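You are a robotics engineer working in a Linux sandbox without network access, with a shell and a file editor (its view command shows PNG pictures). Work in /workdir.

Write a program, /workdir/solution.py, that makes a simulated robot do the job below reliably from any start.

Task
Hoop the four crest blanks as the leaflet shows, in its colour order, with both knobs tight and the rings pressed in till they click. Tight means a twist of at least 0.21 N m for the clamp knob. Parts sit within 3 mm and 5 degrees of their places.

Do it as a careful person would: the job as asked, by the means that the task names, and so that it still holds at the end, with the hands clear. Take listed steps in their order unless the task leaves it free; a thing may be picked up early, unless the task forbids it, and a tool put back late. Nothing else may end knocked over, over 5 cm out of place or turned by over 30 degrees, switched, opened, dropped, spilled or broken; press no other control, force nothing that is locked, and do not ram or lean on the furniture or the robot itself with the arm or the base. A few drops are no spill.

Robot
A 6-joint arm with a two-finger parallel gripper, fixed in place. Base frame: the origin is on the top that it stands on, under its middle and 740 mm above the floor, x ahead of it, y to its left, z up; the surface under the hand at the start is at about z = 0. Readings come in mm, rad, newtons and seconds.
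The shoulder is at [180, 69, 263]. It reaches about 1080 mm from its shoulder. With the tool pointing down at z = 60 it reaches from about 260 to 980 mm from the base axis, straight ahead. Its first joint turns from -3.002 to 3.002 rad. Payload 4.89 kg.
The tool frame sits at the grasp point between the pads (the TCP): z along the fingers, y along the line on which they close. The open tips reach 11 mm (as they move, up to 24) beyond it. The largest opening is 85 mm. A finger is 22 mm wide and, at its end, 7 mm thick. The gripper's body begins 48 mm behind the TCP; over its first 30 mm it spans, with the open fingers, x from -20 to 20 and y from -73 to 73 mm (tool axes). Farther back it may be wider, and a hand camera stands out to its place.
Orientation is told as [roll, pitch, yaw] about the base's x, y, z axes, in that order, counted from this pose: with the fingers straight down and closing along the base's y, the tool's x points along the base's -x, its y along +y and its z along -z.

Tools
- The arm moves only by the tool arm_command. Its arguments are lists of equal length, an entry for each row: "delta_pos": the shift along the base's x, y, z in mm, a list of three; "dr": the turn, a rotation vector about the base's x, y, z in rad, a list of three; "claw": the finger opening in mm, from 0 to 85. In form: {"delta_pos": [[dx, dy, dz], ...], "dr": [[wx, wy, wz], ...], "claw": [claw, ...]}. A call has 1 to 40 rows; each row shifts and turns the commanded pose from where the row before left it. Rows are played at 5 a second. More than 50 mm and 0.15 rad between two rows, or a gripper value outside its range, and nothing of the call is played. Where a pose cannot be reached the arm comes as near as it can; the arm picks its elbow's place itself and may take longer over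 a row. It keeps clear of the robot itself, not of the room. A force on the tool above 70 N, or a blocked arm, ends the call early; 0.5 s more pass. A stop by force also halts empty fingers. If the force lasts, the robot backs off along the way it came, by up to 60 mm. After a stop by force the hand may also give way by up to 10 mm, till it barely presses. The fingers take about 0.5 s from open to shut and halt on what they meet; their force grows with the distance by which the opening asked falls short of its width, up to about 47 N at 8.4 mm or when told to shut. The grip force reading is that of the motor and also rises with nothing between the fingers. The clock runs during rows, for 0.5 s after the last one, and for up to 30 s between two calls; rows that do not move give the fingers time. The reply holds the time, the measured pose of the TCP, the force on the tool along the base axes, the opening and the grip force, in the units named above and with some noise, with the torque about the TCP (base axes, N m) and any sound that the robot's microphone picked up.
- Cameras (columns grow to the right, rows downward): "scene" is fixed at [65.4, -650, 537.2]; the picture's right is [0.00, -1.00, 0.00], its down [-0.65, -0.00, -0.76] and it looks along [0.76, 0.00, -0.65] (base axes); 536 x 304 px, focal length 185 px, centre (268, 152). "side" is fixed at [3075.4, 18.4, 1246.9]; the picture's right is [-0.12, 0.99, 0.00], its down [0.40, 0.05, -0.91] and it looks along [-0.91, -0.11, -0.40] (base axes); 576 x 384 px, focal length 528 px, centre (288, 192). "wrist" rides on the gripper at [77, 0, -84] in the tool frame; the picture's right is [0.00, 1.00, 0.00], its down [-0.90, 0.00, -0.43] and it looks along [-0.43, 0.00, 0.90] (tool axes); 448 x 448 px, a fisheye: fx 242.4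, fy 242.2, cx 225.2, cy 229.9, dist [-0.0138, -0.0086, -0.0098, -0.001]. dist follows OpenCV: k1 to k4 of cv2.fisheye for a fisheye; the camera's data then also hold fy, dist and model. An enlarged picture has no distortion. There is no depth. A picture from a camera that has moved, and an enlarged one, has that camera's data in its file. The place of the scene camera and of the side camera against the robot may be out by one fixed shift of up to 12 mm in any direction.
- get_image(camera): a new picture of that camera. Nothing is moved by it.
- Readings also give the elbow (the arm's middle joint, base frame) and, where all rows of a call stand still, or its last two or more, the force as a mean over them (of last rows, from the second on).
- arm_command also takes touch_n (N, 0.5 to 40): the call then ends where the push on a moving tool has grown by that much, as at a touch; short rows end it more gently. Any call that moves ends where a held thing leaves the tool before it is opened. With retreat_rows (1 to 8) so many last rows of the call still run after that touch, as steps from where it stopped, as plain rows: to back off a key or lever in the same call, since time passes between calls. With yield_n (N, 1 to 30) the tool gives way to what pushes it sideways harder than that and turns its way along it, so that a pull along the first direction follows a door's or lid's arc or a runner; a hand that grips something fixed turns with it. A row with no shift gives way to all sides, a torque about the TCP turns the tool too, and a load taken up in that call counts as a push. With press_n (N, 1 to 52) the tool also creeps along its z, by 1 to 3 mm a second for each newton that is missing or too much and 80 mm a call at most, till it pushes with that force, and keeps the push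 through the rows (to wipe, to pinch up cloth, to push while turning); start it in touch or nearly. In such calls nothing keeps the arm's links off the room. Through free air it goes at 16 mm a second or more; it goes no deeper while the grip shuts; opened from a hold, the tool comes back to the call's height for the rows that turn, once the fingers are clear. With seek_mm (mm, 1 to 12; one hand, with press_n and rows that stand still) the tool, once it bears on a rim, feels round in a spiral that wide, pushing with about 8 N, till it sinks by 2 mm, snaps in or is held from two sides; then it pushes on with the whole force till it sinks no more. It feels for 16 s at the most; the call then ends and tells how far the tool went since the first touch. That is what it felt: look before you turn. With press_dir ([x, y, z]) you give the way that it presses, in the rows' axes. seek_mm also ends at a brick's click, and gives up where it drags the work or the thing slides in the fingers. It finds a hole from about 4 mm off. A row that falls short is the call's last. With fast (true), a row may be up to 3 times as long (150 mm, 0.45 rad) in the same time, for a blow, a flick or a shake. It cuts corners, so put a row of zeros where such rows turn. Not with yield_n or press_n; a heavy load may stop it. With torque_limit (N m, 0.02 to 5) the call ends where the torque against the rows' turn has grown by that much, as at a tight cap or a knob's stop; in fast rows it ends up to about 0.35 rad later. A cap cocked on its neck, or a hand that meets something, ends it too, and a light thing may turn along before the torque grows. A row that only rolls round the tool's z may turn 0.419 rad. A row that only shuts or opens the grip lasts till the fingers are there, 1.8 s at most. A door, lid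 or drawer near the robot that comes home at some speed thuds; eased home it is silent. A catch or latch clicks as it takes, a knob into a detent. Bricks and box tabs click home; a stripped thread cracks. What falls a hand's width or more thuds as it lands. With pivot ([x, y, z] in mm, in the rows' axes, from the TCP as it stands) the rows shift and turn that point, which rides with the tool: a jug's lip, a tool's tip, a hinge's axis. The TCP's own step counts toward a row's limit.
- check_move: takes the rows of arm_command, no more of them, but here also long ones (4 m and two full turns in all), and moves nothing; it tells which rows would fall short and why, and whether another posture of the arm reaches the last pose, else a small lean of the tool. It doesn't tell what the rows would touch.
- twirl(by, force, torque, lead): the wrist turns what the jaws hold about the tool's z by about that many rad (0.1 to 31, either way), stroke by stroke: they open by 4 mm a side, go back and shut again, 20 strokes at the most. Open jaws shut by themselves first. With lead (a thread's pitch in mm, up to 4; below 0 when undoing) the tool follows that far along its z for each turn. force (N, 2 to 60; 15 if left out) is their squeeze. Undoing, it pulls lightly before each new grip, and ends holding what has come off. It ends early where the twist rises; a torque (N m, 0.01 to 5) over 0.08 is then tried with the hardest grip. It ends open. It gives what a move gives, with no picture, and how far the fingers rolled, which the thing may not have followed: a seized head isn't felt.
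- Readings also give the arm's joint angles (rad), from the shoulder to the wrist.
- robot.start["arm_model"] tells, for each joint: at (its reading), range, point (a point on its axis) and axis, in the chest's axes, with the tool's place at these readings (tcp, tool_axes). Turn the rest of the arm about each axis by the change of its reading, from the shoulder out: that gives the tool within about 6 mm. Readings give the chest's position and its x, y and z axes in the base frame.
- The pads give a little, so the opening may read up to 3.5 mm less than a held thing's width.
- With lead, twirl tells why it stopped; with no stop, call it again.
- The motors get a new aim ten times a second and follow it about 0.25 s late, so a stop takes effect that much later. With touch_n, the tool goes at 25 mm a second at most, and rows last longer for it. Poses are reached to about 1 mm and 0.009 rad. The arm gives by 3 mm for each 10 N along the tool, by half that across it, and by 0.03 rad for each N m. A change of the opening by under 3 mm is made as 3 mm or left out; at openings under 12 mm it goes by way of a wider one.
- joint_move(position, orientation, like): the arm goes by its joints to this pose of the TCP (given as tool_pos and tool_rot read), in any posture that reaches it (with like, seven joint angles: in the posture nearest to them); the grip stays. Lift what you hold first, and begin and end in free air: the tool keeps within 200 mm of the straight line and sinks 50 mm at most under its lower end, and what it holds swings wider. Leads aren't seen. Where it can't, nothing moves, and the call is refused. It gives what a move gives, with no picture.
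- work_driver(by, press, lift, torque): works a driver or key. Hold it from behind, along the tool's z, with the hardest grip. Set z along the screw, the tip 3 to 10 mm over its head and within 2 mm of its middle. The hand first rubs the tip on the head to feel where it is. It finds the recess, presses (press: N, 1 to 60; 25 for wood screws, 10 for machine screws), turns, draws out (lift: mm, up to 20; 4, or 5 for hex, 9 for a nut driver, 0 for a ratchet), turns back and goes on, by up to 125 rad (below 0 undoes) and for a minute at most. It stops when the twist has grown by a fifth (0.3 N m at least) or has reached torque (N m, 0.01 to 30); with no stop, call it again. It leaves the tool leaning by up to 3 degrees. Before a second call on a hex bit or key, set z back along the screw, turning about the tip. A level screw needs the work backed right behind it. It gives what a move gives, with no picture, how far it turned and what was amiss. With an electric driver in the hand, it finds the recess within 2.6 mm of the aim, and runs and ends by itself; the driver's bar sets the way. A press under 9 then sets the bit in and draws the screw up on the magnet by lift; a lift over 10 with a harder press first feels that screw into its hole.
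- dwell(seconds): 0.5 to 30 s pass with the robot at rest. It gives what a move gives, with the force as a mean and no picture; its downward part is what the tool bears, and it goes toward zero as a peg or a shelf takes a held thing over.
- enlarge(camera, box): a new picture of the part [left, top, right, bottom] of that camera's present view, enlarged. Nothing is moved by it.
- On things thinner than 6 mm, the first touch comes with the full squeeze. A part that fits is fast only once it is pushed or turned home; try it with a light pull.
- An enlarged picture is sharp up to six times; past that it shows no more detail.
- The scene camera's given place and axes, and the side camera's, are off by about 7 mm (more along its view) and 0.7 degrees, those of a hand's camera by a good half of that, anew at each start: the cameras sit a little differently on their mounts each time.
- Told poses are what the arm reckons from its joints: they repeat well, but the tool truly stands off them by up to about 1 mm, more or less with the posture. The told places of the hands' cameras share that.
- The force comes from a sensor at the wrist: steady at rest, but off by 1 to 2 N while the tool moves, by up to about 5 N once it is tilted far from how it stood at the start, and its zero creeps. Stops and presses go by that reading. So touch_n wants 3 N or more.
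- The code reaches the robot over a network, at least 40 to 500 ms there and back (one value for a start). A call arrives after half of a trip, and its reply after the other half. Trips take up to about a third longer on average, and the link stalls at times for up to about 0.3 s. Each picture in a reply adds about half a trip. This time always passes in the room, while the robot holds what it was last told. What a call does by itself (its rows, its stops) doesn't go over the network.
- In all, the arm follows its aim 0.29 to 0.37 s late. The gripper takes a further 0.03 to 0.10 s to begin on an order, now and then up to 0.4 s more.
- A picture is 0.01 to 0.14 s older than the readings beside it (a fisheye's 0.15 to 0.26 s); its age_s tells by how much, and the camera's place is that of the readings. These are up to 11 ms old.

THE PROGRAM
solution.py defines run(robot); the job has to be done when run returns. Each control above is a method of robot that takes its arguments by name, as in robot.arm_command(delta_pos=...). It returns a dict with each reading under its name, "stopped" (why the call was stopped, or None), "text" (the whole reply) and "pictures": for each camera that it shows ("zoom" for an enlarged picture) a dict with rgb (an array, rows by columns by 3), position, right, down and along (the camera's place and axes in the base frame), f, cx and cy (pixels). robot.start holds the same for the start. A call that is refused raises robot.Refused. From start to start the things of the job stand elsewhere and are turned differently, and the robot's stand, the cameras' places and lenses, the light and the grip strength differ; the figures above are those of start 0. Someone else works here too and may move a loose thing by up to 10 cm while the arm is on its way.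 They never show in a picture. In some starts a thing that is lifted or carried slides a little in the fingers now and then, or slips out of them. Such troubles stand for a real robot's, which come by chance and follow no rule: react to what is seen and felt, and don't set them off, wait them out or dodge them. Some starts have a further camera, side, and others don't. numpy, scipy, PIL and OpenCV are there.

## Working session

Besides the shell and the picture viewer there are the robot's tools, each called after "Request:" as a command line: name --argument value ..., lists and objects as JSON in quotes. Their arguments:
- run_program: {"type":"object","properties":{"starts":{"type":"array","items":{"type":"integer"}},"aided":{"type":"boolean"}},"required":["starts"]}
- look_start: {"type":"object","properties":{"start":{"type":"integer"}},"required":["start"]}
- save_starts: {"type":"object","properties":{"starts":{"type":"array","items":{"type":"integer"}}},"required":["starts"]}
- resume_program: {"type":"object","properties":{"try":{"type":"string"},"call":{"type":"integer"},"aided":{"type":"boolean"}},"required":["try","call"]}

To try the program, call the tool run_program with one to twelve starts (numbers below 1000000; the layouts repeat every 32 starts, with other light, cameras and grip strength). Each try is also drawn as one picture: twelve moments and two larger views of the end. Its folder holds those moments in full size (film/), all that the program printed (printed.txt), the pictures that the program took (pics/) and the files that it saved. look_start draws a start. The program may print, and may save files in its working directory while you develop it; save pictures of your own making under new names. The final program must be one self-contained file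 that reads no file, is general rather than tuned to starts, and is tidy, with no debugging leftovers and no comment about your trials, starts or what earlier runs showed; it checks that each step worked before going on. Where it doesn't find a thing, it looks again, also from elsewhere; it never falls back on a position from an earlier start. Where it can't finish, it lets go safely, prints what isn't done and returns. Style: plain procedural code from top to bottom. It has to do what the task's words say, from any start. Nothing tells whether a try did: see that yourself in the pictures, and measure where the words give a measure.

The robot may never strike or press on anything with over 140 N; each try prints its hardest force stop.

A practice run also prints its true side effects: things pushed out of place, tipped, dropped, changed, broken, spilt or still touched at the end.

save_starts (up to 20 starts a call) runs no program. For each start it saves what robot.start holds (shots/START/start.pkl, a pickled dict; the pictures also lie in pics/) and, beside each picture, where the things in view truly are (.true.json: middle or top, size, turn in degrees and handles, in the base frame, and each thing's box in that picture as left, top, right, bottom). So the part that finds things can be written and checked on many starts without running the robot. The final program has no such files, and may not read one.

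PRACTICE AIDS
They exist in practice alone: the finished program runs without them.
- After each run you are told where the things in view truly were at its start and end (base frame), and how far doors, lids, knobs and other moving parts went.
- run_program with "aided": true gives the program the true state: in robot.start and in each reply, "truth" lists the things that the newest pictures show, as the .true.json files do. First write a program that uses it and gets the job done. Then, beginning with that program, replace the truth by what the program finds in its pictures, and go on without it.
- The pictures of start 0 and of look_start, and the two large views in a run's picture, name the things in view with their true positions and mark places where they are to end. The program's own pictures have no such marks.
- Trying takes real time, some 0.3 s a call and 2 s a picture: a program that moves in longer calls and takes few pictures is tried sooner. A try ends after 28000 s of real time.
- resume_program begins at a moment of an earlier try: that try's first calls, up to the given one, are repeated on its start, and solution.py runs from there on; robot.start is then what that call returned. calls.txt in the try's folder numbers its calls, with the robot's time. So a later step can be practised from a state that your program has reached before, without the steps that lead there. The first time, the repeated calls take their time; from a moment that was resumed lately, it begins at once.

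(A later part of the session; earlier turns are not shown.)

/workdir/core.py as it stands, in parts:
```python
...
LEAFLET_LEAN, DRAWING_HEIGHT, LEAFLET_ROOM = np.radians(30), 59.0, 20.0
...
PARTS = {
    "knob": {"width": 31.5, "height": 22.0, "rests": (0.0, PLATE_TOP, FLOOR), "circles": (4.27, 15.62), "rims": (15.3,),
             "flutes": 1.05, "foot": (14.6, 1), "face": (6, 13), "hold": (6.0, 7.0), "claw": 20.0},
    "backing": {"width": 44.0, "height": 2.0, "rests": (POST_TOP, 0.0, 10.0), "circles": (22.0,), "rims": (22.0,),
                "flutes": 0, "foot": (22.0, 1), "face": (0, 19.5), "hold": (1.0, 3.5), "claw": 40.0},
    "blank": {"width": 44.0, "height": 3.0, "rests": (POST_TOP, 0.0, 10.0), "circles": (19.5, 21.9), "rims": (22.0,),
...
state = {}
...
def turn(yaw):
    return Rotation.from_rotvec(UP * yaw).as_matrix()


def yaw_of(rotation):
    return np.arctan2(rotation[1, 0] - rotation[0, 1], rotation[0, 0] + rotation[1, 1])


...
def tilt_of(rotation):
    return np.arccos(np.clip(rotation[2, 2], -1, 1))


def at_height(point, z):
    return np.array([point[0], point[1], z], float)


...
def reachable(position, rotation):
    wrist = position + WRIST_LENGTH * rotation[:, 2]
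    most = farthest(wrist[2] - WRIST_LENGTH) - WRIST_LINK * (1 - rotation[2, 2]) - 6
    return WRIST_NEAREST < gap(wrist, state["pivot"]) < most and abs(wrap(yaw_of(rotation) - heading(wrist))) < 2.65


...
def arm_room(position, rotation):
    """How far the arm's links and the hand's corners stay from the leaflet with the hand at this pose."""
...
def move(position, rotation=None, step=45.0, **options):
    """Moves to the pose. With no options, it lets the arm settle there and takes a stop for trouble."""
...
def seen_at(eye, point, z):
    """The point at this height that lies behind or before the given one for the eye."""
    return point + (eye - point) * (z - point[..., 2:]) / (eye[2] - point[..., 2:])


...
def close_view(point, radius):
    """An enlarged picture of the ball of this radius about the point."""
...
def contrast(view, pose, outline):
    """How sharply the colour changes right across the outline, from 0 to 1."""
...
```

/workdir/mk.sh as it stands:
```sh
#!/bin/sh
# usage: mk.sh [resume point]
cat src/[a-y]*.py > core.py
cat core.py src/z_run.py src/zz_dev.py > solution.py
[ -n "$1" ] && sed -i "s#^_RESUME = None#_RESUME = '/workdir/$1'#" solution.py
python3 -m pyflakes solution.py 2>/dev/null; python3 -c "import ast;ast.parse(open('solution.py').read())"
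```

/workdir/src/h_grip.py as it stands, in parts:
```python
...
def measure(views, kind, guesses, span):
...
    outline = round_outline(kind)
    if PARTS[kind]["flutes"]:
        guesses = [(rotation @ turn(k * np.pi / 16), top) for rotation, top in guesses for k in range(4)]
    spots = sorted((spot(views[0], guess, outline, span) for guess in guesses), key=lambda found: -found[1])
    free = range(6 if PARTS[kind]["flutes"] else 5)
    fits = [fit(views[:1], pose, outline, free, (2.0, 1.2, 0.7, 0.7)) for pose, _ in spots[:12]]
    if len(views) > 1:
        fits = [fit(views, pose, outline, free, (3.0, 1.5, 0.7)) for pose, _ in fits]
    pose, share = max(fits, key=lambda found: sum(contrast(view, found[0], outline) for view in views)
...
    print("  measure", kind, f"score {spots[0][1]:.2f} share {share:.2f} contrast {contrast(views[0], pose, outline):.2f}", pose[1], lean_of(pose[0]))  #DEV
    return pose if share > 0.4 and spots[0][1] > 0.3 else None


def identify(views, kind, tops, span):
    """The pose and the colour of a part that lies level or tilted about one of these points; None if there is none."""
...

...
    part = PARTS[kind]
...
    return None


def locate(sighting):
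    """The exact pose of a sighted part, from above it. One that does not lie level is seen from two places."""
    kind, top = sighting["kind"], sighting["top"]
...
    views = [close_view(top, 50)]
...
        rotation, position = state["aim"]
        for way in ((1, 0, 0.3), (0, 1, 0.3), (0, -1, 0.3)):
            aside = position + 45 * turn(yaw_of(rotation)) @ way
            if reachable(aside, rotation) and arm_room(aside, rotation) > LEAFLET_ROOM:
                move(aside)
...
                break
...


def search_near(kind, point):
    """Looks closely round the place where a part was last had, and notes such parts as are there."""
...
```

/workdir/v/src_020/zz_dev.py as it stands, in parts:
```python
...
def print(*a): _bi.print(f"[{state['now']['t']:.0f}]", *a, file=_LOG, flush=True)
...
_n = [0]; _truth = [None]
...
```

```bash
cd /workdir && cat src/h_grip.py src/i_steps.py
```

```text
# ---------------------------------------------------------------- handling round parts

def grip_point(kind, angle):
    """Where a part's axis is to pass between the fingers: with a leaning hand, nearer to their lower corner."""
    return np.array([-np.clip(15 * angle, -5, 5), 0, PARTS[kind]["hold"][1] - tip_reach(PARTS[kind]["width"])])


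def grasp_position(kind, pose, rotation):
    angle = lean_of(pose[0].T @ rotation)[1]
    return outward(pose, -UP * PARTS[kind]["hold"][0]) - rotation @ grip_point(kind, -angle)


def plate_relief():
    """Points all over the top of the plate and of what is fixed on it."""
    points = grid(np.arange(-216, 217, 1.5), np.arange(-45, 46, 1.5), 0).reshape(-1, 3)
    x, y, _ = points.T
    layers = [(np.abs(y) < 14, 4), (np.abs(x) < 195, PLATE_TOP), ((np.abs(x) < 130) & (np.abs(y - 35) < 5), FENCE_TOP),
              ((np.abs(x) < 186) & (np.abs(y) < 29), FLOOR)]
    layers += [(gap(points.T, stud) < 4, STUD_TOP) for stud in STUDS]
    layers += [((np.abs(gap(points.T, socket) - 24.3) < 1.7) & (np.abs(x - socket[0]) > 13), PLATE_TOP + COLLAR_TOP)
               for socket in SOCKETS]
    room = outward(state["plate"], points)
    layers += [(gap(room.T, place) < PARTS[kind]["width"] / 2, z)
               for kind, z in (("knob", KNOB_TOP), ("ring", RING_TOP)) for place in state["placed"][kind]]
    room[:, 2] = np.max([covered * z for covered, z in layers], 0)
    return room


def obstacles(kind, pose):
    """Points on the tops of the things round a part that stand higher than its lowest point."""
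    top, radius = pose[1], PARTS[kind]["width"] / 2
    spots = [plate_relief(), state["clutter"][gap(state["clutter"].T, top) > radius + 7]]
    spots += [arc(other["top"], PARTS[other["kind"]]["width"] / 2, 80)[0] for other in state["loose"]
              if gap(other["top"], top) > 25 and other["score"] > 0.5]
    spots = np.concatenate(spots)
    lowest = outward(pose, arc(-UP * PARTS[kind]["height"], radius, 24)[0])[:, 2].min()
    return spots[(gap(spots.T, top) < radius + 35) & (spots[:, 2] > lowest + 2.5)]


def grasp_rotation(kind, pose):
    """The hand's best rotation for taking a part: room for the fingers and the arm, little lean."""
    top, width = pose[1], PARTS[kind]["width"]
    near = obstacles(kind, pose)
    failed = [yaw for place, yaw in state["misses"] if gap(place, top) < 20]
    ranked = []
    for swing, angle in itertools.product(np.arange(-2.55, 2.6, 0.15), np.linspace(-0.55, 0.55, 23)):
        rotation = pose[0] @ leaning(heading(top) + swing, angle)
        position = grasp_position(kind, pose, rotation)
        if not (reachable(position, rotation) and reachable(at_height(position, clear_level()), rotation)):
            continue
        x, y, z = inward((rotation, position), near).T
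        beyond = np.stack([np.abs(x) - 11, np.abs(np.abs(y) - width / 2 - 7) - 6, -tip_reach(width) - z])
        room = np.linalg.norm(np.maximum(beyond, 0), axis=0)
        again = sum(abs(np.sin(yaw - yaw_of(rotation))) < 0.4 for yaw in failed)
        cost = 0.1 * (room == 0).sum() - room.min(initial=8) - min(arm_room(position, rotation), LEAFLET_ROOM)
        ranked.append((cost + 25 * abs(angle) + 0.7 * abs(swing) + 4 * again + 20 * abs(rotation[2, 1]), rotation))
    for _, rotation in sorted(ranked, key=lambda entry: entry[0])[:120]:
        if can_reach(grasp_position(kind, pose, rotation), rotation):
            return rotation
    raise Trouble("the " + kind + " is out of reach")


def measure(views, kind, guesses, span):
    """A round part's pose from close pictures, starting at the best of the guesses; None if it is not there."""
    outline = round_outline(kind)
    if PARTS[kind]["flutes"]:
        guesses = [(rotation @ turn(k * np.pi / 16), top) for rotation, top in guesses for k in range(4)]
    spots = sorted((spot(views[0], guess, outline, span) for guess in guesses), key=lambda found: -found[1])
    free = range(6 if PARTS[kind]["flutes"] else 5)
    fits = [fit(views[:1], pose, outline, free, (2.0, 1.2, 0.7, 0.7)) for pose, _ in spots[:12]]
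    if len(views) > 1:
        fits = [fit(views, pose, outline, free, (3.0, 1.5, 0.7)) for pose, _ in fits]
    pose, share = max(fits, key=lambda found: sum(contrast(view, found[0], outline) for view in views))
    print("  measure", kind, f"score {spots[0][1]:.2f} share {share:.2f} contrast {contrast(views[0], pose, outline):.2f}", pose[1], lean_of(pose[0]))  #DEV
    return pose if share > 0.4 and spots[0][1] > 0.3 else None


def identify(views, kind, tops, span):
    """The pose and the colour of a part that lies level or tilted about one of these points; None if there is none."""
    tilts = [np.zeros(3)] + [angle * turn(way * np.pi / 3)[:, 0] for angle in (0.25, 0.5) for way in range(6)]
    pose = measure(views, kind, [(Rotation.from_rotvec(tilt).as_matrix(), top) for tilt in tilts for top in tops], span)
    if pose is None or tilt_of(pose[0]) > 0.9:
        return None
    patch = grid(np.arange(-24, 25), np.arange(-24, 25), 0)
    colour = looks_like(kind, np.linalg.norm(patch, axis=-1), colours(views[0], outward(pose, patch)) / state["white"])
    return None if colour is None else ((pose[0] @ turn(-yaw_of(pose[0])), pose[1]), colour)


def locate(sighting):
    """The exact pose of a sighted part, from above it. One that does not lie level is seen from two places."""
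    kind, top = sighting["kind"], sighting["top"]
    part = PARTS[kind]
    heights = [rest + part["height"] for rest in part["rests"]]
    tops = [top] + [at_height(top, z) for z in heights if abs(z - top[2]) > 6]
    views = [close_view(top, 50)]
    found = identify(views, kind, tops, 16)
    if found is None:
        return None
    rotation, top = found[0]
    z = min(heights, key=lambda height: abs(height - top[2]))
    if abs(top[2] - z) < 2 + part["height"] / 5 and tilt_of(rotation) < 0.12:
        return np.eye(3), seen_at(views[0]["eye"], top, z)
    rotation, position = state["aim"]
    for way in ((1, 0, 0.3), (0, 1, 0.3), (0, -1, 0.3)):
        aside = position + 45 * turn(yaw_of(rotation)) @ way
        if reachable(aside, rotation) and arm_room(aside, rotation) > LEAFLET_ROOM:
            move(aside)
            found = identify(views + [close_view(top, 50)], kind, [top], 6)
            break
    return found and found[0]


def search_near(kind, point):
    """Looks closely round the place where a part was last had, and notes such parts as are there."""
    state["claw"] = 85.0
    rotation = turn(yaw_of(state["plate"][0]) + np.pi / 2)
    stand_at(at_height(point + 40 * rotation[:, 0], 150), rotation)
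    view = close_view(at_height(point, 20), 115)
    heights = PARTS[kind]["height"] + np.array([0, 14, 28])
    hints = []
    for z in heights:
        points, scores, _ = chart([view], z, PARTS[kind]["rims"])
        hints += [(scores[cell], seen_at(view["eye"], points[cell], heights[1])) for cell in peaks_of(scores, 0.2)]
    hints = [hint for _, hint in sorted(hints, key=lambda entry: -entry[0])]
    hints = [hint for index, hint in enumerate(hints) if all(gap(hint, other) > 10 for other in hints[:index])]
    for hint in hints[:12][::-1]:
        found = identify([view], kind, [seen_at(view["eye"], hint, z) for z in heights], 9)
        if found is not None and leaflet_room(found[0][1]) > 10:
            (_, top), colour = found
            print("  found near", kind, top, round(tilt_of(found[0][0]), 2))  #DEV
            state["loose"] = [other for other in state["loose"] if gap(other["top"], top) > 20]
            state["loose"].append({"kind": kind, "top": top, "colour": colour, "score": 1.0})


def holds():
    return state["held"] is not None and abs(state["now"]["width"] - state["held"]["width"]) < 2.5


def take(sighting):
    """Picks a sighted part up and lifts it clear."""
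    kind, part = sighting["kind"], PARTS[sighting["kind"]]
    opening = part["width"] + 10
    state["loose"] = [other for other in state["loose"] if gap(other["top"], sighting["top"]) > 20]
    pose = np.eye(3), sighting["top"]
    state["claw"], state["last"] = opening, (kind, sighting["top"])
    rotation = grasp_rotation(kind, pose)
    travel(at_height(grasp_position(kind, pose, rotation), clear_level()), rotation)
    pose = locate(sighting)
    if pose is None:
        state["empty"].append(sighting)
        raise Trouble("no " + kind + " where one was seen")
    if tilt_of(pose[0]) > 0 or np.linalg.norm(pose[1] - sighting["top"]) > 4:
        rotation = grasp_rotation(kind, pose)
        travel(at_height(grasp_position(kind, pose, rotation), clear_level()), rotation)
    position = grasp_position(kind, pose, rotation)
    print("  take", kind, pose[1], "swing", round(wrap(yaw_of(rotation) - heading(position)), 2), "lean", lean_of(rotation))  #DEV
    state["misses"].append((pose[1], yaw_of(rotation)))
    go(at_height(position, position[2] + 20), rotation)
    if feel_down(position[2], 2.5, 4):
        if hand()[1][2] - position[2] + tip_reach(part["width"]) - tip_reach(opening) > sum(part["hold"]) + 1:
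            raise Trouble("a finger met something beside the " + kind)
        move(hand()[1] + UP * (tip_reach(part["width"]) - tip_reach(opening)))
    set_claw(part["claw"])
    if abs(state["now"]["width"] - part["width"]) > 2.5:
        raise Trouble("the " + kind + " was not gripped")
    rim = carried(relative(hand(), pose), (np.eye(3), -UP * part["height"]))[1]
    state["held"] = {"kind": kind, "pose": relative(hand(), pose), "width": state["now"]["width"], "origin": hand(),
                     "opening": opening, "below": max(-rim[2], tip_reach(part["width"]) + 11 * tilt_of(rotation))}
    rise(clear_level())


def hold_over(place, yaws, sweep=0.0):
    """Carries the held part, level, to above the place, with the first yaw from which it can be turned by the sweep."""
    axis = state["held"]["pose"][0][:, 2]

    def pose_at(yaw, z):
        rotation = leaning(yaw, np.arctan2(axis[0], axis[2]))
        return at_height(place - rotation @ state["held"]["pose"][1], z), rotation

    def fault(yaw):
        poses = [pose_at(yaw - part * sweep, clear_level() - 25) for part in np.linspace(0, 1, 9)]
        return 5 * sum(not reachable(*pose) for pose in poses) - min(LEAFLET_ROOM, *(arm_room(*pose) for pose in poses))

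    for yaw in sorted(yaws, key=fault):
        if reachable(*pose_at(yaw, clear_level())) and can_reach(*pose_at(yaw, clear_level() - 30)):
            return travel(*pose_at(yaw, clear_level()))
    raise Trouble("the place is out of reach")


def regard_held():
    """Measures how the part sits between the fingers now."""
    held = state["held"]
    if not holds():
        raise Trouble("the " + held["kind"] + " slipped out")
    guess = carried(hand(), held["pose"])
    view = close_view(guess[1], 42)
    pose = measure([view], held["kind"], [(guess[0], guess[1] + UP * slid) for slid in (0, -2.5, 2.5, -5, 5, 8)], 9)
    if pose is None:
        raise Trouble("the " + held["kind"] + " can't be made out in the fingers")
    pose, rotation, top = relative(hand(), pose), *held["pose"]
    print("  in hand: moved", pose[1] - top, "axis", pose[0][:, 2] - rotation[:, 2], truth_in_hand())  #DEV
    if pose[0][:, 2] @ rotation[:, 2] > np.cos(0.04):
        depth = (pose[1][2] + top[2]) / 2 if abs(pose[1][2] - top[2]) < 1.5 else pose[1][2]
        pose = rotation, seen_at(inward(hand(), view["eye"]), pose[1], depth)
    held["pose"] = pose


def lower_onto(place, rim, sink, force):
    """Centres the held part over the place and lowers it until it touches. Gives the height of its underside."""
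    held = state["held"]
    axis = held["pose"][0][:, 2]
    underside = outward(held["pose"], -UP * PARTS[held["kind"]]["height"])
    rotation = leaning(yaw_of(state["aim"][0]), np.arctan2(axis[0], axis[2]))
    position = at_height(place, rim + 4) - rotation @ underside
    settle(position, rotation)
    print("  settled: off", (outward(hand(), underside) - place)[:2])  #DEV
    if held["kind"] != "knob":
        # A slight tilt about the TCP makes up for what the arm's steps leave over.
        lever, short = hand()[0] @ underside, at_height(place - outward(hand(), underside), 0)
        tilt = np.clip(np.cross(lever, short) / (lever @ lever), -0.03, 0.03) * [1, 1, 0]
        move(state["aim"][1], Rotation.from_rotvec(tilt).as_matrix() @ state["aim"][0])
        print("  tilted: off", (outward(hand(), underside) - place)[:2])  #DEV
    feel_down(position[2] - 4 - sink, 1.0, force)
    print("  lowered: off", (outward(hand(), underside) - place)[:2], "underside", outward(hand(), underside)[2].round(2))  #DEV
    return outward(hand(), underside)[2]


def release(opening):
    if state["held"] is not None and state["held"]["kind"] in PARTS:
        # A part that has slipped out lies some way back along its path.
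        back = at_height(state["held"]["origin"][1] - hand()[1], 0) * (not holds())
        state["last"] = state["held"]["kind"], hand()[1] + back * 40 / max(40, np.linalg.norm(back))
    state["held"] = None
    set_claw(opening)


def let_go():
    """Puts back what the hand still holds, opens it and lifts it clear."""
    if holds():
        rotation, position = state["held"]["origin"]
        with contextlib.suppress(Trouble):
            travel(at_height(position, max(clear_level(), position[2] + 15)), rotation)
        with contextlib.suppress(Trouble):
            feel_down(position[2] - 2, 2.0, 4)
    with contextlib.suppress(Trouble):
        if state["held"] is not None:
            release(state["held"]["opening"])
        elif state["now"]["finger_force"] > 3:
            release(min(85.0, state["now"]["width"] + 6))
        rise(clear_level())


# ---------------------------------------------------------------- the frame

def frame_views(pose, reach, radius):
    return [close_view(outward(pose, [x, 0, FRAME_THICK]), radius) for x in (-reach, reach)]


def across(pose):
    """The hand's rotation that closes along the frame, with the camera away from the leaflet."""
    return pose[0] @ turn(np.pi / 2 * np.sign(pose[0][:, 0] @ state["plate"][0][:, 0]))


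def look_at_frame(guess):
    """The frame's pose from above it, with its holes on the side of its y."""
    state["claw"] = 40.0
    travel(at_height(guess[1], 125), turn(yaw_of(across(guess))))
    views = frame_views(guess, 105, 100)
    pose, _ = fit(views, guess, frame_outline, (0, 1, 2, 5), (12, 6), greenness)
    pose, share = fit(views, pose, frame_outline, range(6), (6, 3, 1.5, 1, 1), greenness)
    marks = []
    for side in (1, -1):
        mark = 0.0
        for view, stud in zip(views, STUDS):
            patch = grid(np.arange(-8, 9), np.arange(-8, 9), 0)
            rgb = np.log(colours(view, outward(pose, patch + stud * [1, side, 1] + UP * FRAME_THICK)) + 25)
            radii = np.linalg.norm(patch, axis=-1)
            mark += np.abs(rgb[radii < 3.5] - np.median(rgb[radii > 6], 0)).mean()
        marks.append(mark)
    print("  frame", inward(state["plate"], pose[1]), "yaw", np.degrees(yaw_of(state["plate"][0].T @ pose[0])).round(2), lean_of(pose[0]) * 1e3, f"share {share:.2f}", np.array(marks))  #DEV
    if share < 0.5 or max(marks) < 2 * min(marks):
        raise Trouble("the frame is not where it was seen")
    return pose if marks[0] > marks[1] else (pose[0] @ turn(np.pi), pose[1])


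def frame_seated(pose):
    ends = inward(state["plate"], outward(pose, STUDS)) - STUDS - UP * PLATE_TOP
    return np.abs(ends).max() < 2.5 and tilt_of(pose[0]) < 0.04


def take_frame(pose):
    """Grips the frame by the walls of its two middle collars and lifts it."""
    grips = []
    for angle in sorted(np.linspace(-0.2, 0.2, 9), key=abs):
        rotation = across(pose) @ leaning(0, angle)
        grips.append((outward(pose, UP * (FRAME_THICK + 1.5 + 11 * abs(angle))) + tip_reach(28) * rotation[:, 2], rotation))
    position, rotation = max(grips, key=lambda grip: min(arm_room(*grip), LEAFLET_ROOM))
    go(position + UP * 22, rotation)
    if feel_down(position[2], 2.5, 5) and hand()[1][2] > position[2] + 3:
        raise Trouble("a finger met a collar")
    set_claw(15.0)
    if abs(state["now"]["width"] - 28.2) > 3:
        raise Trouble("the frame was not gripped")
    state["held"] = {"kind": "frame", "pose": relative(hand(), pose), "width": state["now"]["width"], "origin": hand(),
                     "opening": 38.0, "below": tip_reach(28)}
    rise(clear_level())


def hand_for(pose):
    """The hand's rotation and position that bring the held thing to this pose."""
    rotation = pose[0] @ state["held"]["pose"][0].T
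    return rotation, pose[1] - rotation @ state["held"]["pose"][1]


def seat_frame():
    """Turns the held frame round before the plate and lowers it over the studs."""
    plate, held = state["plate"], state["held"]
    turning_place = outward(plate, [0, -40, clear_level()])
    go(turning_place, turn(yaw_of(state["aim"][0])))
    rotation, position = hand_for((plate[0], outward(plate, UP * PLATE_TOP)))
    go(turning_place, rotation)
    for nudge in NUDGES:
        go(at_height(position, clear_level()), rotation)
        guess = carried(hand(), held["pose"])
        pose, share = fit(frame_views(guess, 85, 65), guess, frame_outline, range(6), (8, 4, 2, 1, 0.7), greenness)
        print("  frame in hand", inward(guess, pose[1]), Rotation.from_matrix(guess[0].T @ pose[0]).as_rotvec() * 1e3, f"share {share:.2f}")  #DEV
        if share < 0.5 or not holds():
            raise Trouble("the frame is not in the fingers as it should be")
        held["pose"] = relative(hand(), pose)
        rotation, position = hand_for((plate[0], outward(plate, nudge + UP * PLATE_TOP)))
        settle(position + UP * (STUD_TOP - PLATE_TOP + 4), rotation)
        feel_down(position[2] - 3, 1.0, 5)
        print("  frame lowered", inward(plate, outward(carried(hand(), held["pose"]), STUDS)).ravel())  #DEV
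        if hand()[1][2] < position[2] + 2.5:
            return release(38.0)
    raise Trouble("the frame does not go over the studs")


def mount_frame():
    if state["frame"] is None:
        raise Trouble("the frame was not found")
    pose = look_at_frame(state["frame"])
    if not frame_seated(pose):
        take_frame(pose)
        seat_frame()
        if not frame_seated(look_at_frame((state["plate"][0], outward(state["plate"], UP * PLATE_TOP)))):
            raise Trouble("the frame does not lie on the plate")


def along_plate(place):
    """The two yaws that keep the fingers in the collars' gaps, the handier first."""
    yaw = yaw_of(state["plate"][0])
    return sorted((yaw, yaw + np.pi), key=lambda candidate: abs(wrap(candidate - heading(place))))


def measure_sockets():
    """The middles of the clamped frame's sockets: each is seen from above, and an even row is laid through them."""
    plate = state["plate"]
    state["claw"] = 70.0
    offsets = []
    for socket in SOCKETS:
        place = outward(plate, socket + UP * FLOOR)
        travel(at_height(place, clear_level()), turn(along_plate(place)[0]))
        pose, share = fit([close_view(place, 45)], (plate[0], outward(plate, UP * PLATE_TOP)), window_outline,
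                          (0, 1), (2, 1, 0.6), greenness)
        print("  socket", inward(plate, pose[1]), f"share {share:.2f}")  #DEV
        if share < 0.4 or not frame_seated(pose):
            raise Trouble("a socket can't be made out")
        offsets.append(inward(plate, pose[1]))
    along, sideways, _ = np.transpose(offsets)
    row = np.polyfit([socket[0] for socket in SOCKETS], sideways, 1)
    state["sockets"] = [outward(plate, socket + [along.mean(), np.polyval(row, socket[0]), FLOOR]) for socket in SOCKETS]


# ---------------------------------------------------------------- knobs, discs and rings

def choose(kind, place, count, hue=None):
    """Of the likeliest sightings of a kind, a part that has strayed onto the plate or else the nearest."""
    def doubt(sighting):
        return 0.2 * sum(other["kind"] == kind and gap(other["top"], sighting["top"]) < 15 for other in state["empty"])

    found = [sighting for sighting in state["loose"] if sighting["kind"] == kind
             and all(gap(sighting["top"], other) > 15 for other in state["placed"][kind])
             and (hue is None or abs(np.angle(hue_of(sighting["colour"]) / hue)) < 0.35)]
    found = sorted(found, key=lambda sighting: doubt(sighting) - sighting["score"])[:count]
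    if not found:
        raise Trouble("no " + kind + " was found")
    return min(found, key=lambda sighting: gap(sighting["top"], place) + 1000 * doubt(sighting)
               - 1000 * (np.abs(inward(state["plate"], sighting["top"]))[:2] < [195, 45]).all())


def height_at(place, opening, highest, lowest):
    """Feels with the finger tips for the top of what is at this place, between two heights."""
    rotation = turn(along_plate(place)[0])
    rise(clear_level())
    state["claw"] = opening
    travel(at_height(place, clear_level()), rotation)
    settle(at_height(place, highest + tip_reach(opening)), rotation)
    feel_down(lowest + tip_reach(opening), 1.0, 4)
    print("  height", hand()[1][2] - tip_reach(opening))  #DEV
    return hand()[1][2] - tip_reach(opening)


def knob_top(stud):
    top = height_at(stud, 18.0, STUD_TOP + PARTS["knob"]["height"] + 3, KNOB_TOP - 4)
    rise(clear_level())
    return top


def start_knob(stud):
    """Turns a knob onto the stud under a light push, until it resists a light pull."""
    take(choose("knob", stud, len(STUDS) - len(state["placed"]["knob"])))
    for nudge in NUDGES:
        hold_over(stud, heading(stud) + np.array([1.3, 1.9, 0.6, 2.4, 0.0]), 18 * 0.14)
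        regard_held()
        lower_onto(stud + state["plate"][0] @ nudge, STUD_TOP, 4, 4)
        pivot = carried(hand(), state["held"]["pose"])[1] - hand()[1]
        play(np.zeros((18, 3)), np.tile(-0.14 * UP, (18, 1)), press_n=6, press_dir=[0, 0, -1], pivot=pivot.tolist())
        if "force" in (move(hand()[1] + UP * 7, step=1.0, touch_n=9)["stopped"] or ""):
            return release(44.0)
    raise Trouble("the knob does not take the thread")


def fit_knob(index):
    """Screws a knob down until the twist is there, and checks that it has come down on the frame."""
    stud = outward(state["plate"], STUDS[index])
    if index == len(state["placed"]["knob"]):
        start_knob(stud)
        state["placed"]["knob"].append(stud)
    top = knob_top(stud)
    if top < KNOB_TOP - 3:
        state["placed"]["knob"].pop()
        raise Trouble("the knob is not on its stud")
    rotation = turn(heading(stud))
    position = grasp_position("knob", (np.eye(3), at_height(stud, top)), rotation)
    state["claw"] = 44.0
    settle(position + UP * 20, rotation)
    if feel_down(position[2], 2.5, 4):
        raise Trouble("a finger met the knob")
    for _ in range(5):
        state["now"] = call("twirl", by=25, force=20, torque=KNOB_TORQUE, lead=THREAD_PITCH)
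        state["aim"] = hand()
        tight = "torque asked for" in (state["now"]["stopped"] or "")
        if tight:
            break
    set_claw(44.0)
    move(at_height(stud, state["aim"][1][2]), turn(yaw_of(state["aim"][0])))
    if not tight or abs(knob_top(stud) - KNOB_TOP) > 1.7:
        raise Trouble("the knob is not tight")


def put_in_socket(kind, index):
    """Takes a part and lets it go once it is down between the socket's collars."""
    place, rim = state["sockets"][index], PLATE_TOP + COLLAR_TOP
    if kind == "blank":
        take(choose(kind, place, 1, state["order"][index]))
    else:
        take(choose(kind, place, len(SOCKETS) - len(state["placed"][kind])))
    for nudge in NUDGES:
        hold_over(place, along_plate(place))
        regard_held()
        if lower_onto(place + state["plate"][0] @ nudge, rim, 5 if kind == "ring" else 11, 3) < rim - 1.7:
            return release(PARTS[kind]["width"] + 4.5)
    raise Trouble("the " + kind + " does not go into its socket")


def lay_disc(kind, index):
    put_in_socket(kind, index)
    place = state["sockets"][index]
    expected = FLOOR + PARTS["backing"]["height"] + (PARTS["blank"]["height"] if kind == "blank" else 0)
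    if abs(height_at(place, 4.0, PLATE_TOP + COLLAR_TOP + 5, expected - 4) - expected) > 1.7:
        raise Trouble("the " + kind + " does not lie flat in its socket")
    state["placed"][kind].append(place)


def fit_ring(index):
    """Sets a ring into its socket and presses on its top with both finger tips, harder and harder, until it clicks."""
    place = state["sockets"][index]
    if index == len(state["placed"]["ring"]):
        put_in_socket("ring", index)
        state["placed"]["ring"].append(place)
    if not RING_TOP - 2 < height_at(place, 32.0, RING_TOP + 12, RING_TOP - 3) < RING_TOP + 4:
        state["placed"]["ring"].pop()
        raise Trouble("the ring does not sit in its socket")
    for pushes in range(1, 13):
        reply = play([-UP, -UP, 0 * UP], np.zeros((3, 3)))
        clicked = any(sound in (reply.get("heard") or "") for sound in ("snap", "click"))
        print("  pressed", hand()[1][2] - tip_reach(32), reply["ft_force"], reply.get("heard"))  #DEV
        if clicked or reply["stopped"] or reply["ft_force"][2] > 52:
            break
    play([UP * pushes] * 2, np.zeros((2, 3)))
    if not clicked and height_at(place, 32.0, RING_TOP + 8, RING_TOP - 3) > RING_TOP + 0.6:
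        raise Trouble("the ring did not click")
```

```bash
cd /workdir && cat src/z_run.py src/zz_dev.py; cat rep.sh; cat t18.py
```

```text
# ---------------------------------------------------------------- the job

def get_bearings():
    state["plate"] = find_plate()
    if not calibrate():
        raise Trouble("the fence can't be measured")
    views = look_over_table()
    state["white"] = table_colour(views)
    read_leaflet()
    take_stock(views)


def persist(step, *arguments):
    """Does a step; after trouble it frees the hand, looks over the table and begins the step anew."""
    state["last"] = None
    for attempt in range(TRIES):
        try:
            if attempt and step is not get_bearings:
                take_stock(look_over_table())
            if state["last"] is not None:
                search_near(*state["last"])
            step(*arguments)
            return rise(clear_level())
        except Trouble as trouble:
            print("TROUBLE", step.__name__, arguments, trouble)  #DEV
            if attempt == TRIES - 1:
                raise
            let_go()


def run(robot):
    state.update(robot=robot, now=robot.start, claw=85.0, mount=np.zeros(6), plate=None, held=None, looks=0, misses=[], empty=[],
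                 placed={kind: [] for kind in PARTS})
    state["aim"], state["home"] = hand(), hand()[1]
    read_arm(robot.start["arm_model"])
    lens = corrected(robot.start["pictures"]["wrist"], state["mount"])
    state["lens"] = dict(lens, eye=inward(hand(), lens["eye"]), axes=lens["axes"] @ hand()[0])

    steps = [("finding the plate and reading the leaflet", get_bearings), ("frame", mount_frame)]
    steps += [(f"knob {index + 1}", fit_knob, index) for index in range(2)]
    steps.append(("finding the sockets", measure_sockets))
    steps += [(f"{kind} {index + 1}", lay_disc, kind, index) for kind in ("backing", "blank") for index in range(4)]
    steps += [(f"ring {index + 1}", fit_ring, index) for index in range(4)]

    try:
        while steps:
            print("STEP", steps[0][0], _n[0])  #DEV
            save_point(steps)  #DEV
            persist(*steps[0][1:])
            steps.pop(0)
    except Exception as trouble:
        print(_traceback.format_exc())  #DEV
        print("Stopped:", trouble)
        print("Not done:", ", ".join(step[0] for step in steps))
    let_go()
    with contextlib.suppress(Trouble):
        stand_at(at_height(open_space(hand()[1]), 200), state["aim"][0])
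    print("END")  #DEV

# ---- dev harness
import traceback as _traceback, pickle as _pk, builtins as _bi
_LOG = open('log.txt', 'w')
def print(*a): _bi.print(f"[{state['now']['t']:.0f}]", *a, file=_LOG, flush=True)
np.set_printoptions(suppress=True, precision=2, linewidth=200)
_views = []
_as_view = as_view
def as_view(picture):
    v = _as_view(picture); v['call'] = _n[0]; v['truth'] = _truth[0]; _views.append(v)
    return v
_n = [0]; _truth = [None]
_CALLS = open('calls.log', 'w')
class _Spy:
    def __init__(s, r): s.r = r; s.start = _pk.load(open('/workdir/shots/0/start.pkl', 'rb')) if _RESUME else r.start; s.Refused = r.Refused; _truth[0] = r.start.get('truth')
    def __getattr__(s, name):
        f = getattr(s.r, name)
        def g(**k):
            r = f(**k); _n[0] += 1
            if r.get('truth'): _truth[0] = r['truth']
            o = {a: b for a, b in k.items() if a not in ('delta_pos', 'dr', 'claw')}
            if 'tool_pos' in r:
                skip = ('t', 'tool_pos', 'tool_rot', 'ft_force', 'ft_torque', 'width', 'finger_force', 'joint angles', 'elbow', 'chest position', 'chest axes', 'mean force', "joints allow a turn about the tool's z of")
                extra = ' '.join(l[:110] for l in r['text'].split('\n') if l.split(':')[0] not in skip)
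                d = np.sum(k['delta_pos'], 0).round(1).tolist() if 'delta_pos' in k else ''
                _bi.print(_n[0], r['t'], name[:5], o or '', d, k.get('claw', [''])[-1], '>', r['tool_pos'], r['tool_rot'], 'F', r.get('mean force', r['ft_force']), 'Tz', r['ft_torque'][2], 'w', r['width'], r['finger_force'], extra, file=_CALLS, flush=True)
            else:
                _bi.print(_n[0], name, o, r['text'][:100] if name == 'check_move' else '', file=_CALLS, flush=True)
            return r
        return g
def truth_in_hand():
    if not _truth[0]: return ''
    t = min((t for t in _truth[0] if 'centre' in t), key=lambda t: np.linalg.norm(np.array(t['centre']) - hand()[1] + [0, 0, 15]))
    mine = outward(carried(hand(), state['held']['pose']), -UP * PARTS[state['held']['kind']]['height'] / 2)
    return f"TRUTH {t['name']} {(np.array(t['centre']) - mine) @ hand()[0]} tilt {t['tilt']}"
_RESUME = None
def save_point(steps):
    global _RESUME
    if _RESUME:
        d = _pk.load(open(_RESUME, 'rb')); _RESUME = None
        keep = {k: state[k] for k in ('robot',)}
        state.update(d['state']); state.update(keep); del steps[:len(steps) - d['left']]; _n[0] = d['call']
        print('RESUMED', steps[0][0])
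    _pk.dump(dict(state={k: v for k, v in state.items() if k != 'robot'}, left=len(steps), call=_n[0]), open(f'point_{_n[0]}.pkl', 'wb'))
_run = run
def run(robot):
    try:
        _run(_Spy(robot))
    finally:
        _pk.dump(dict(views=_views, state={k: v for k, v in state.items() if k != 'robot'}, truth0=robot.start.get('truth')), open('dump.pkl', 'wb'))
#!/bin/sh
# short report of runs
for d in "$@"; do echo "== $d $(tail -1 $d/log.txt | cut -c1-60) lowered:$(grep -c lowered $d/log.txt) calls:$(tail -1 $d/calls.log | cut -d' ' -f1)"; grep "TROUBLE\|Stopped\|Not done\|Error" $d/log.txt | cut -c1-170 | head -${N:-12}; grep -h "hardest press\|leant on\|thud\|crack" $d/calls.log | head -1 | cut -c1-300; done
import pickle,sys,glob,time,numpy as np,core,io,contextlib
from core import *
np.set_printoptions(suppress=True,precision=1,linewidth=200)
core.print=lambda *a:None
kinds=sys.argv[1].split(',')
rng=np.random.default_rng(0); R={}; t0=time.time(); n=0
for f in sorted(glob.glob('v/ds_*.pkl')):
    for s in pickle.load(open(f,'rb')):
        if s['kind'] not in kinds: continue
        v=s['view']; out=[]
        state.update(white=s['white'],order=np.exp(1j*np.arange(12)*np.pi/6))
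        for i in range(0,3,2):
            g=s['top']+(rng.normal(0,1,3) if s['held'] else np.r_[rng.normal(0,3,2),0])
            if s['held'] and i==2: g=g+[rng.uniform(-3,3),0,rng.uniform(-6,6)]
            p=measure([v],s['kind'],[(np.eye(3),g+UP*z) for z in (0,-2.5,2.5,-5,5,-8)],9) if s['held'] else (identify([v],s['kind'],[g,g+UP*10,g-UP*10],16) or [None])[0]; n+=1
            out.append(np.full(4,99.) if p is None else np.r_[(p[1]-s['top'])@turn(yaw_of(v['hand'][0])),np.degrees(tilt_of(p[0]))-s['tilt']])
        out=np.array(out); R.setdefault((s['kind'],s['held']),[]).append(out)
        if np.abs(out[:,:3]).max()>2.6 or np.ptp(out[:,:3],axis=0).max()>1.2: print(s['run'],v['call'],s['kind'],s['held'],s['tilt'],*out)
for k,o in R.items():
    o=np.array(o); f=o.reshape(-1,4); good=np.abs(f[:,:3]).max(1)<2.6
    print(k,len(o),'bad',(~good).sum(),'mean',f[good].mean(0).round(2).tolist(),'sd',f[good].std(0).round(2).tolist(),'spread',np.median(np.ptp(o,axis=1),0).round(2).tolist())
print((time.time()-t0)/n)
```

```bash
cd /workdir && python3 - <<'E'
import re
p='src/h_grip.py'; s=open(p).read()
s=s.replace('''    """A round part's pose from close pictures, starting at the best of the guesses; None if it is not there."""
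''','''    """A round part's pose from close pictures; None if it is not there. Of two equal fits the less tilted is taken."""
''')
s=s.replace('''    pose, share = max(fits, key=lambda found: sum(contrast(view, found[0], outline) for view in views))
''','''    pose, share = max(fits, key=lambda found: sum(contrast(view, found[0], outline) for view in views)
                      - 0.06 * tilt_of(found[0][0]))
''')
old=s[s.index('def locate(sighting):'):s.index('def search_near(')]
new='''def levelled(kind, pose, eye):
    """The pose set onto the nearest of the part's resting heights, or None if it does not lie level there."""
    part = PARTS[kind]
    z = part["height"] + min(part["rests"], key=lambda rest: abs(rest + part["height"] - pose[1][2]))
    if abs(pose[1][2] - z) < 2 + part["height"] / 5 and tilt_of(pose[0]) < 0.12:
        return np.eye(3), seen_at(eye, pose[1], z)
    return None


def locate(sighting):
    """The exact pose of a sighted part, from above it. One that does not lie level is seen from two places."""
    kind, top = sighting["kind"], sighting["top"]
    heights = [rest + PARTS[kind]["height"] for rest in PARTS[kind]["rests"]]
    views = [close_view(top, 50)]
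    found = identify(views, kind, [top] + [at_height(top, z) for z in heights if abs(z - top[2]) > 6], 16)
    if found is not None and levelled(kind, found[0], views[0]["eye"]) is None:
        rotation, position = state["aim"]
        for way in ((1, 0, 0.3), (0, 1, 0.3), (0, -1, 0.3)):
            aside = position + 45 * turn(yaw_of(rotation)) @ way
            if reachable(aside, rotation) and arm_room(aside, rotation) > LEAFLET_ROOM:
                move(aside)
                found = identify(views + [close_view(found[0][1], 50)], kind, [found[0][1]], 6)
                break
    return found and (levelled(kind, found[0], views[0]["eye"]) or found[0])


'''
s=s.replace(old,new)
open(p,'w').write(s)
E
./mk.sh && time python3 t18.py backing,blank 2>&1 | tail -20
```

```text
019_start4 255 backing True 1 [-1.6  1.1  0.5  0.8] [-0.4  1.   0.1 -0.1]
019_start4 351 backing True 1 [-2.9  1.3  2.8  3. ] [-0.6  1.1 -0.6 -0.2]
('backing', False) 64 bad 0 mean [0.18, 0.25, -0.4, 0.86] sd [0.61, 1.05, 0.33, 0.5] spread [0.0, 0.0, 0.0, 0.01]
('backing', np.True_) 71 bad 1 mean [0.25, 0.2, -0.79, 0.46] sd [0.74, 0.71, 0.54, 0.65] spread [0.0, 0.0, 0.01, 0.01]
('blank', False) 41 bad 0 mean [0.31, -0.21, -1.16, 1.27] sd [0.61, 0.57, 0.31, 0.3] spread [0.0, 0.0, 0.01, 0.01]
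('blank', np.True_) 49 bad 0 mean [0.4, -0.18, -0.54, 0.27] sd [0.76, 0.64, 0.42, 0.57] spread [0.0, 0.0, 0.0, 0.0]
0.4615239085091485
real	3m28.437s
user	3m27.550s
sys	0m0.401s
```

```bash
cd /workdir && python3 - <<'E'
p='src/zz_dev.py'; s=open(p).read()
s=s.replace('''_run = run
''','''_poses = []
_play = play
def play(shifts, turns, **options):
    r, p = state['aim']
    for a, b in zip(shifts, turns):
        r, p = Rotation.from_rotvec(b).as_matrix() @ r, p + a
        if np.any(a) or np.any(b): _poses.append((_n[0] + 1, r, p))
    return _play(shifts, turns, **options)
def _rooms():
    if state.get('leaflet') is None: return
    low = {}
    for n, r, p in _poses: low[n] = min(low.get(n, 1e9), arm_room(p, r))
    print('ROOM', [(n, round(v)) for n, v in sorted(low.items(), key=lambda e: e[1])[:6]])
_run = run
''')
s=s.replace('''    finally:
''','''    finally:
        _rooms()
''')
open(p,'w').write(s)
E
cat > rep.sh <<'E'
#!/bin/sh
# short report of runs
for d in "$@"; do echo "== $d $(grep -h 'END\|ROOM' $d/log.txt | cut -c1-110 | tr '\n' ' ') lowered:$(grep -c lowered $d/log.txt) calls:$(tail -1 $d/calls.log | cut -d' ' -f1)"; grep "TROUBLE\|Stopped\|Not done\|Error\|found near" $d/log.txt | cut -c1-170 | head -${N:-12}; grep -h "hardest press\|leant on\|thud\|crack" $d/calls.log | head -1 | cut -c1-300; done
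E
./mk.sh; mkdir -p v/src_021 && cp src/*.py v/src_021/; df -h /workdir | tail -1; du -sh runs
```

```text
/dev/vda        252G  3.0G   79G   4% /
1.4G	runs
```

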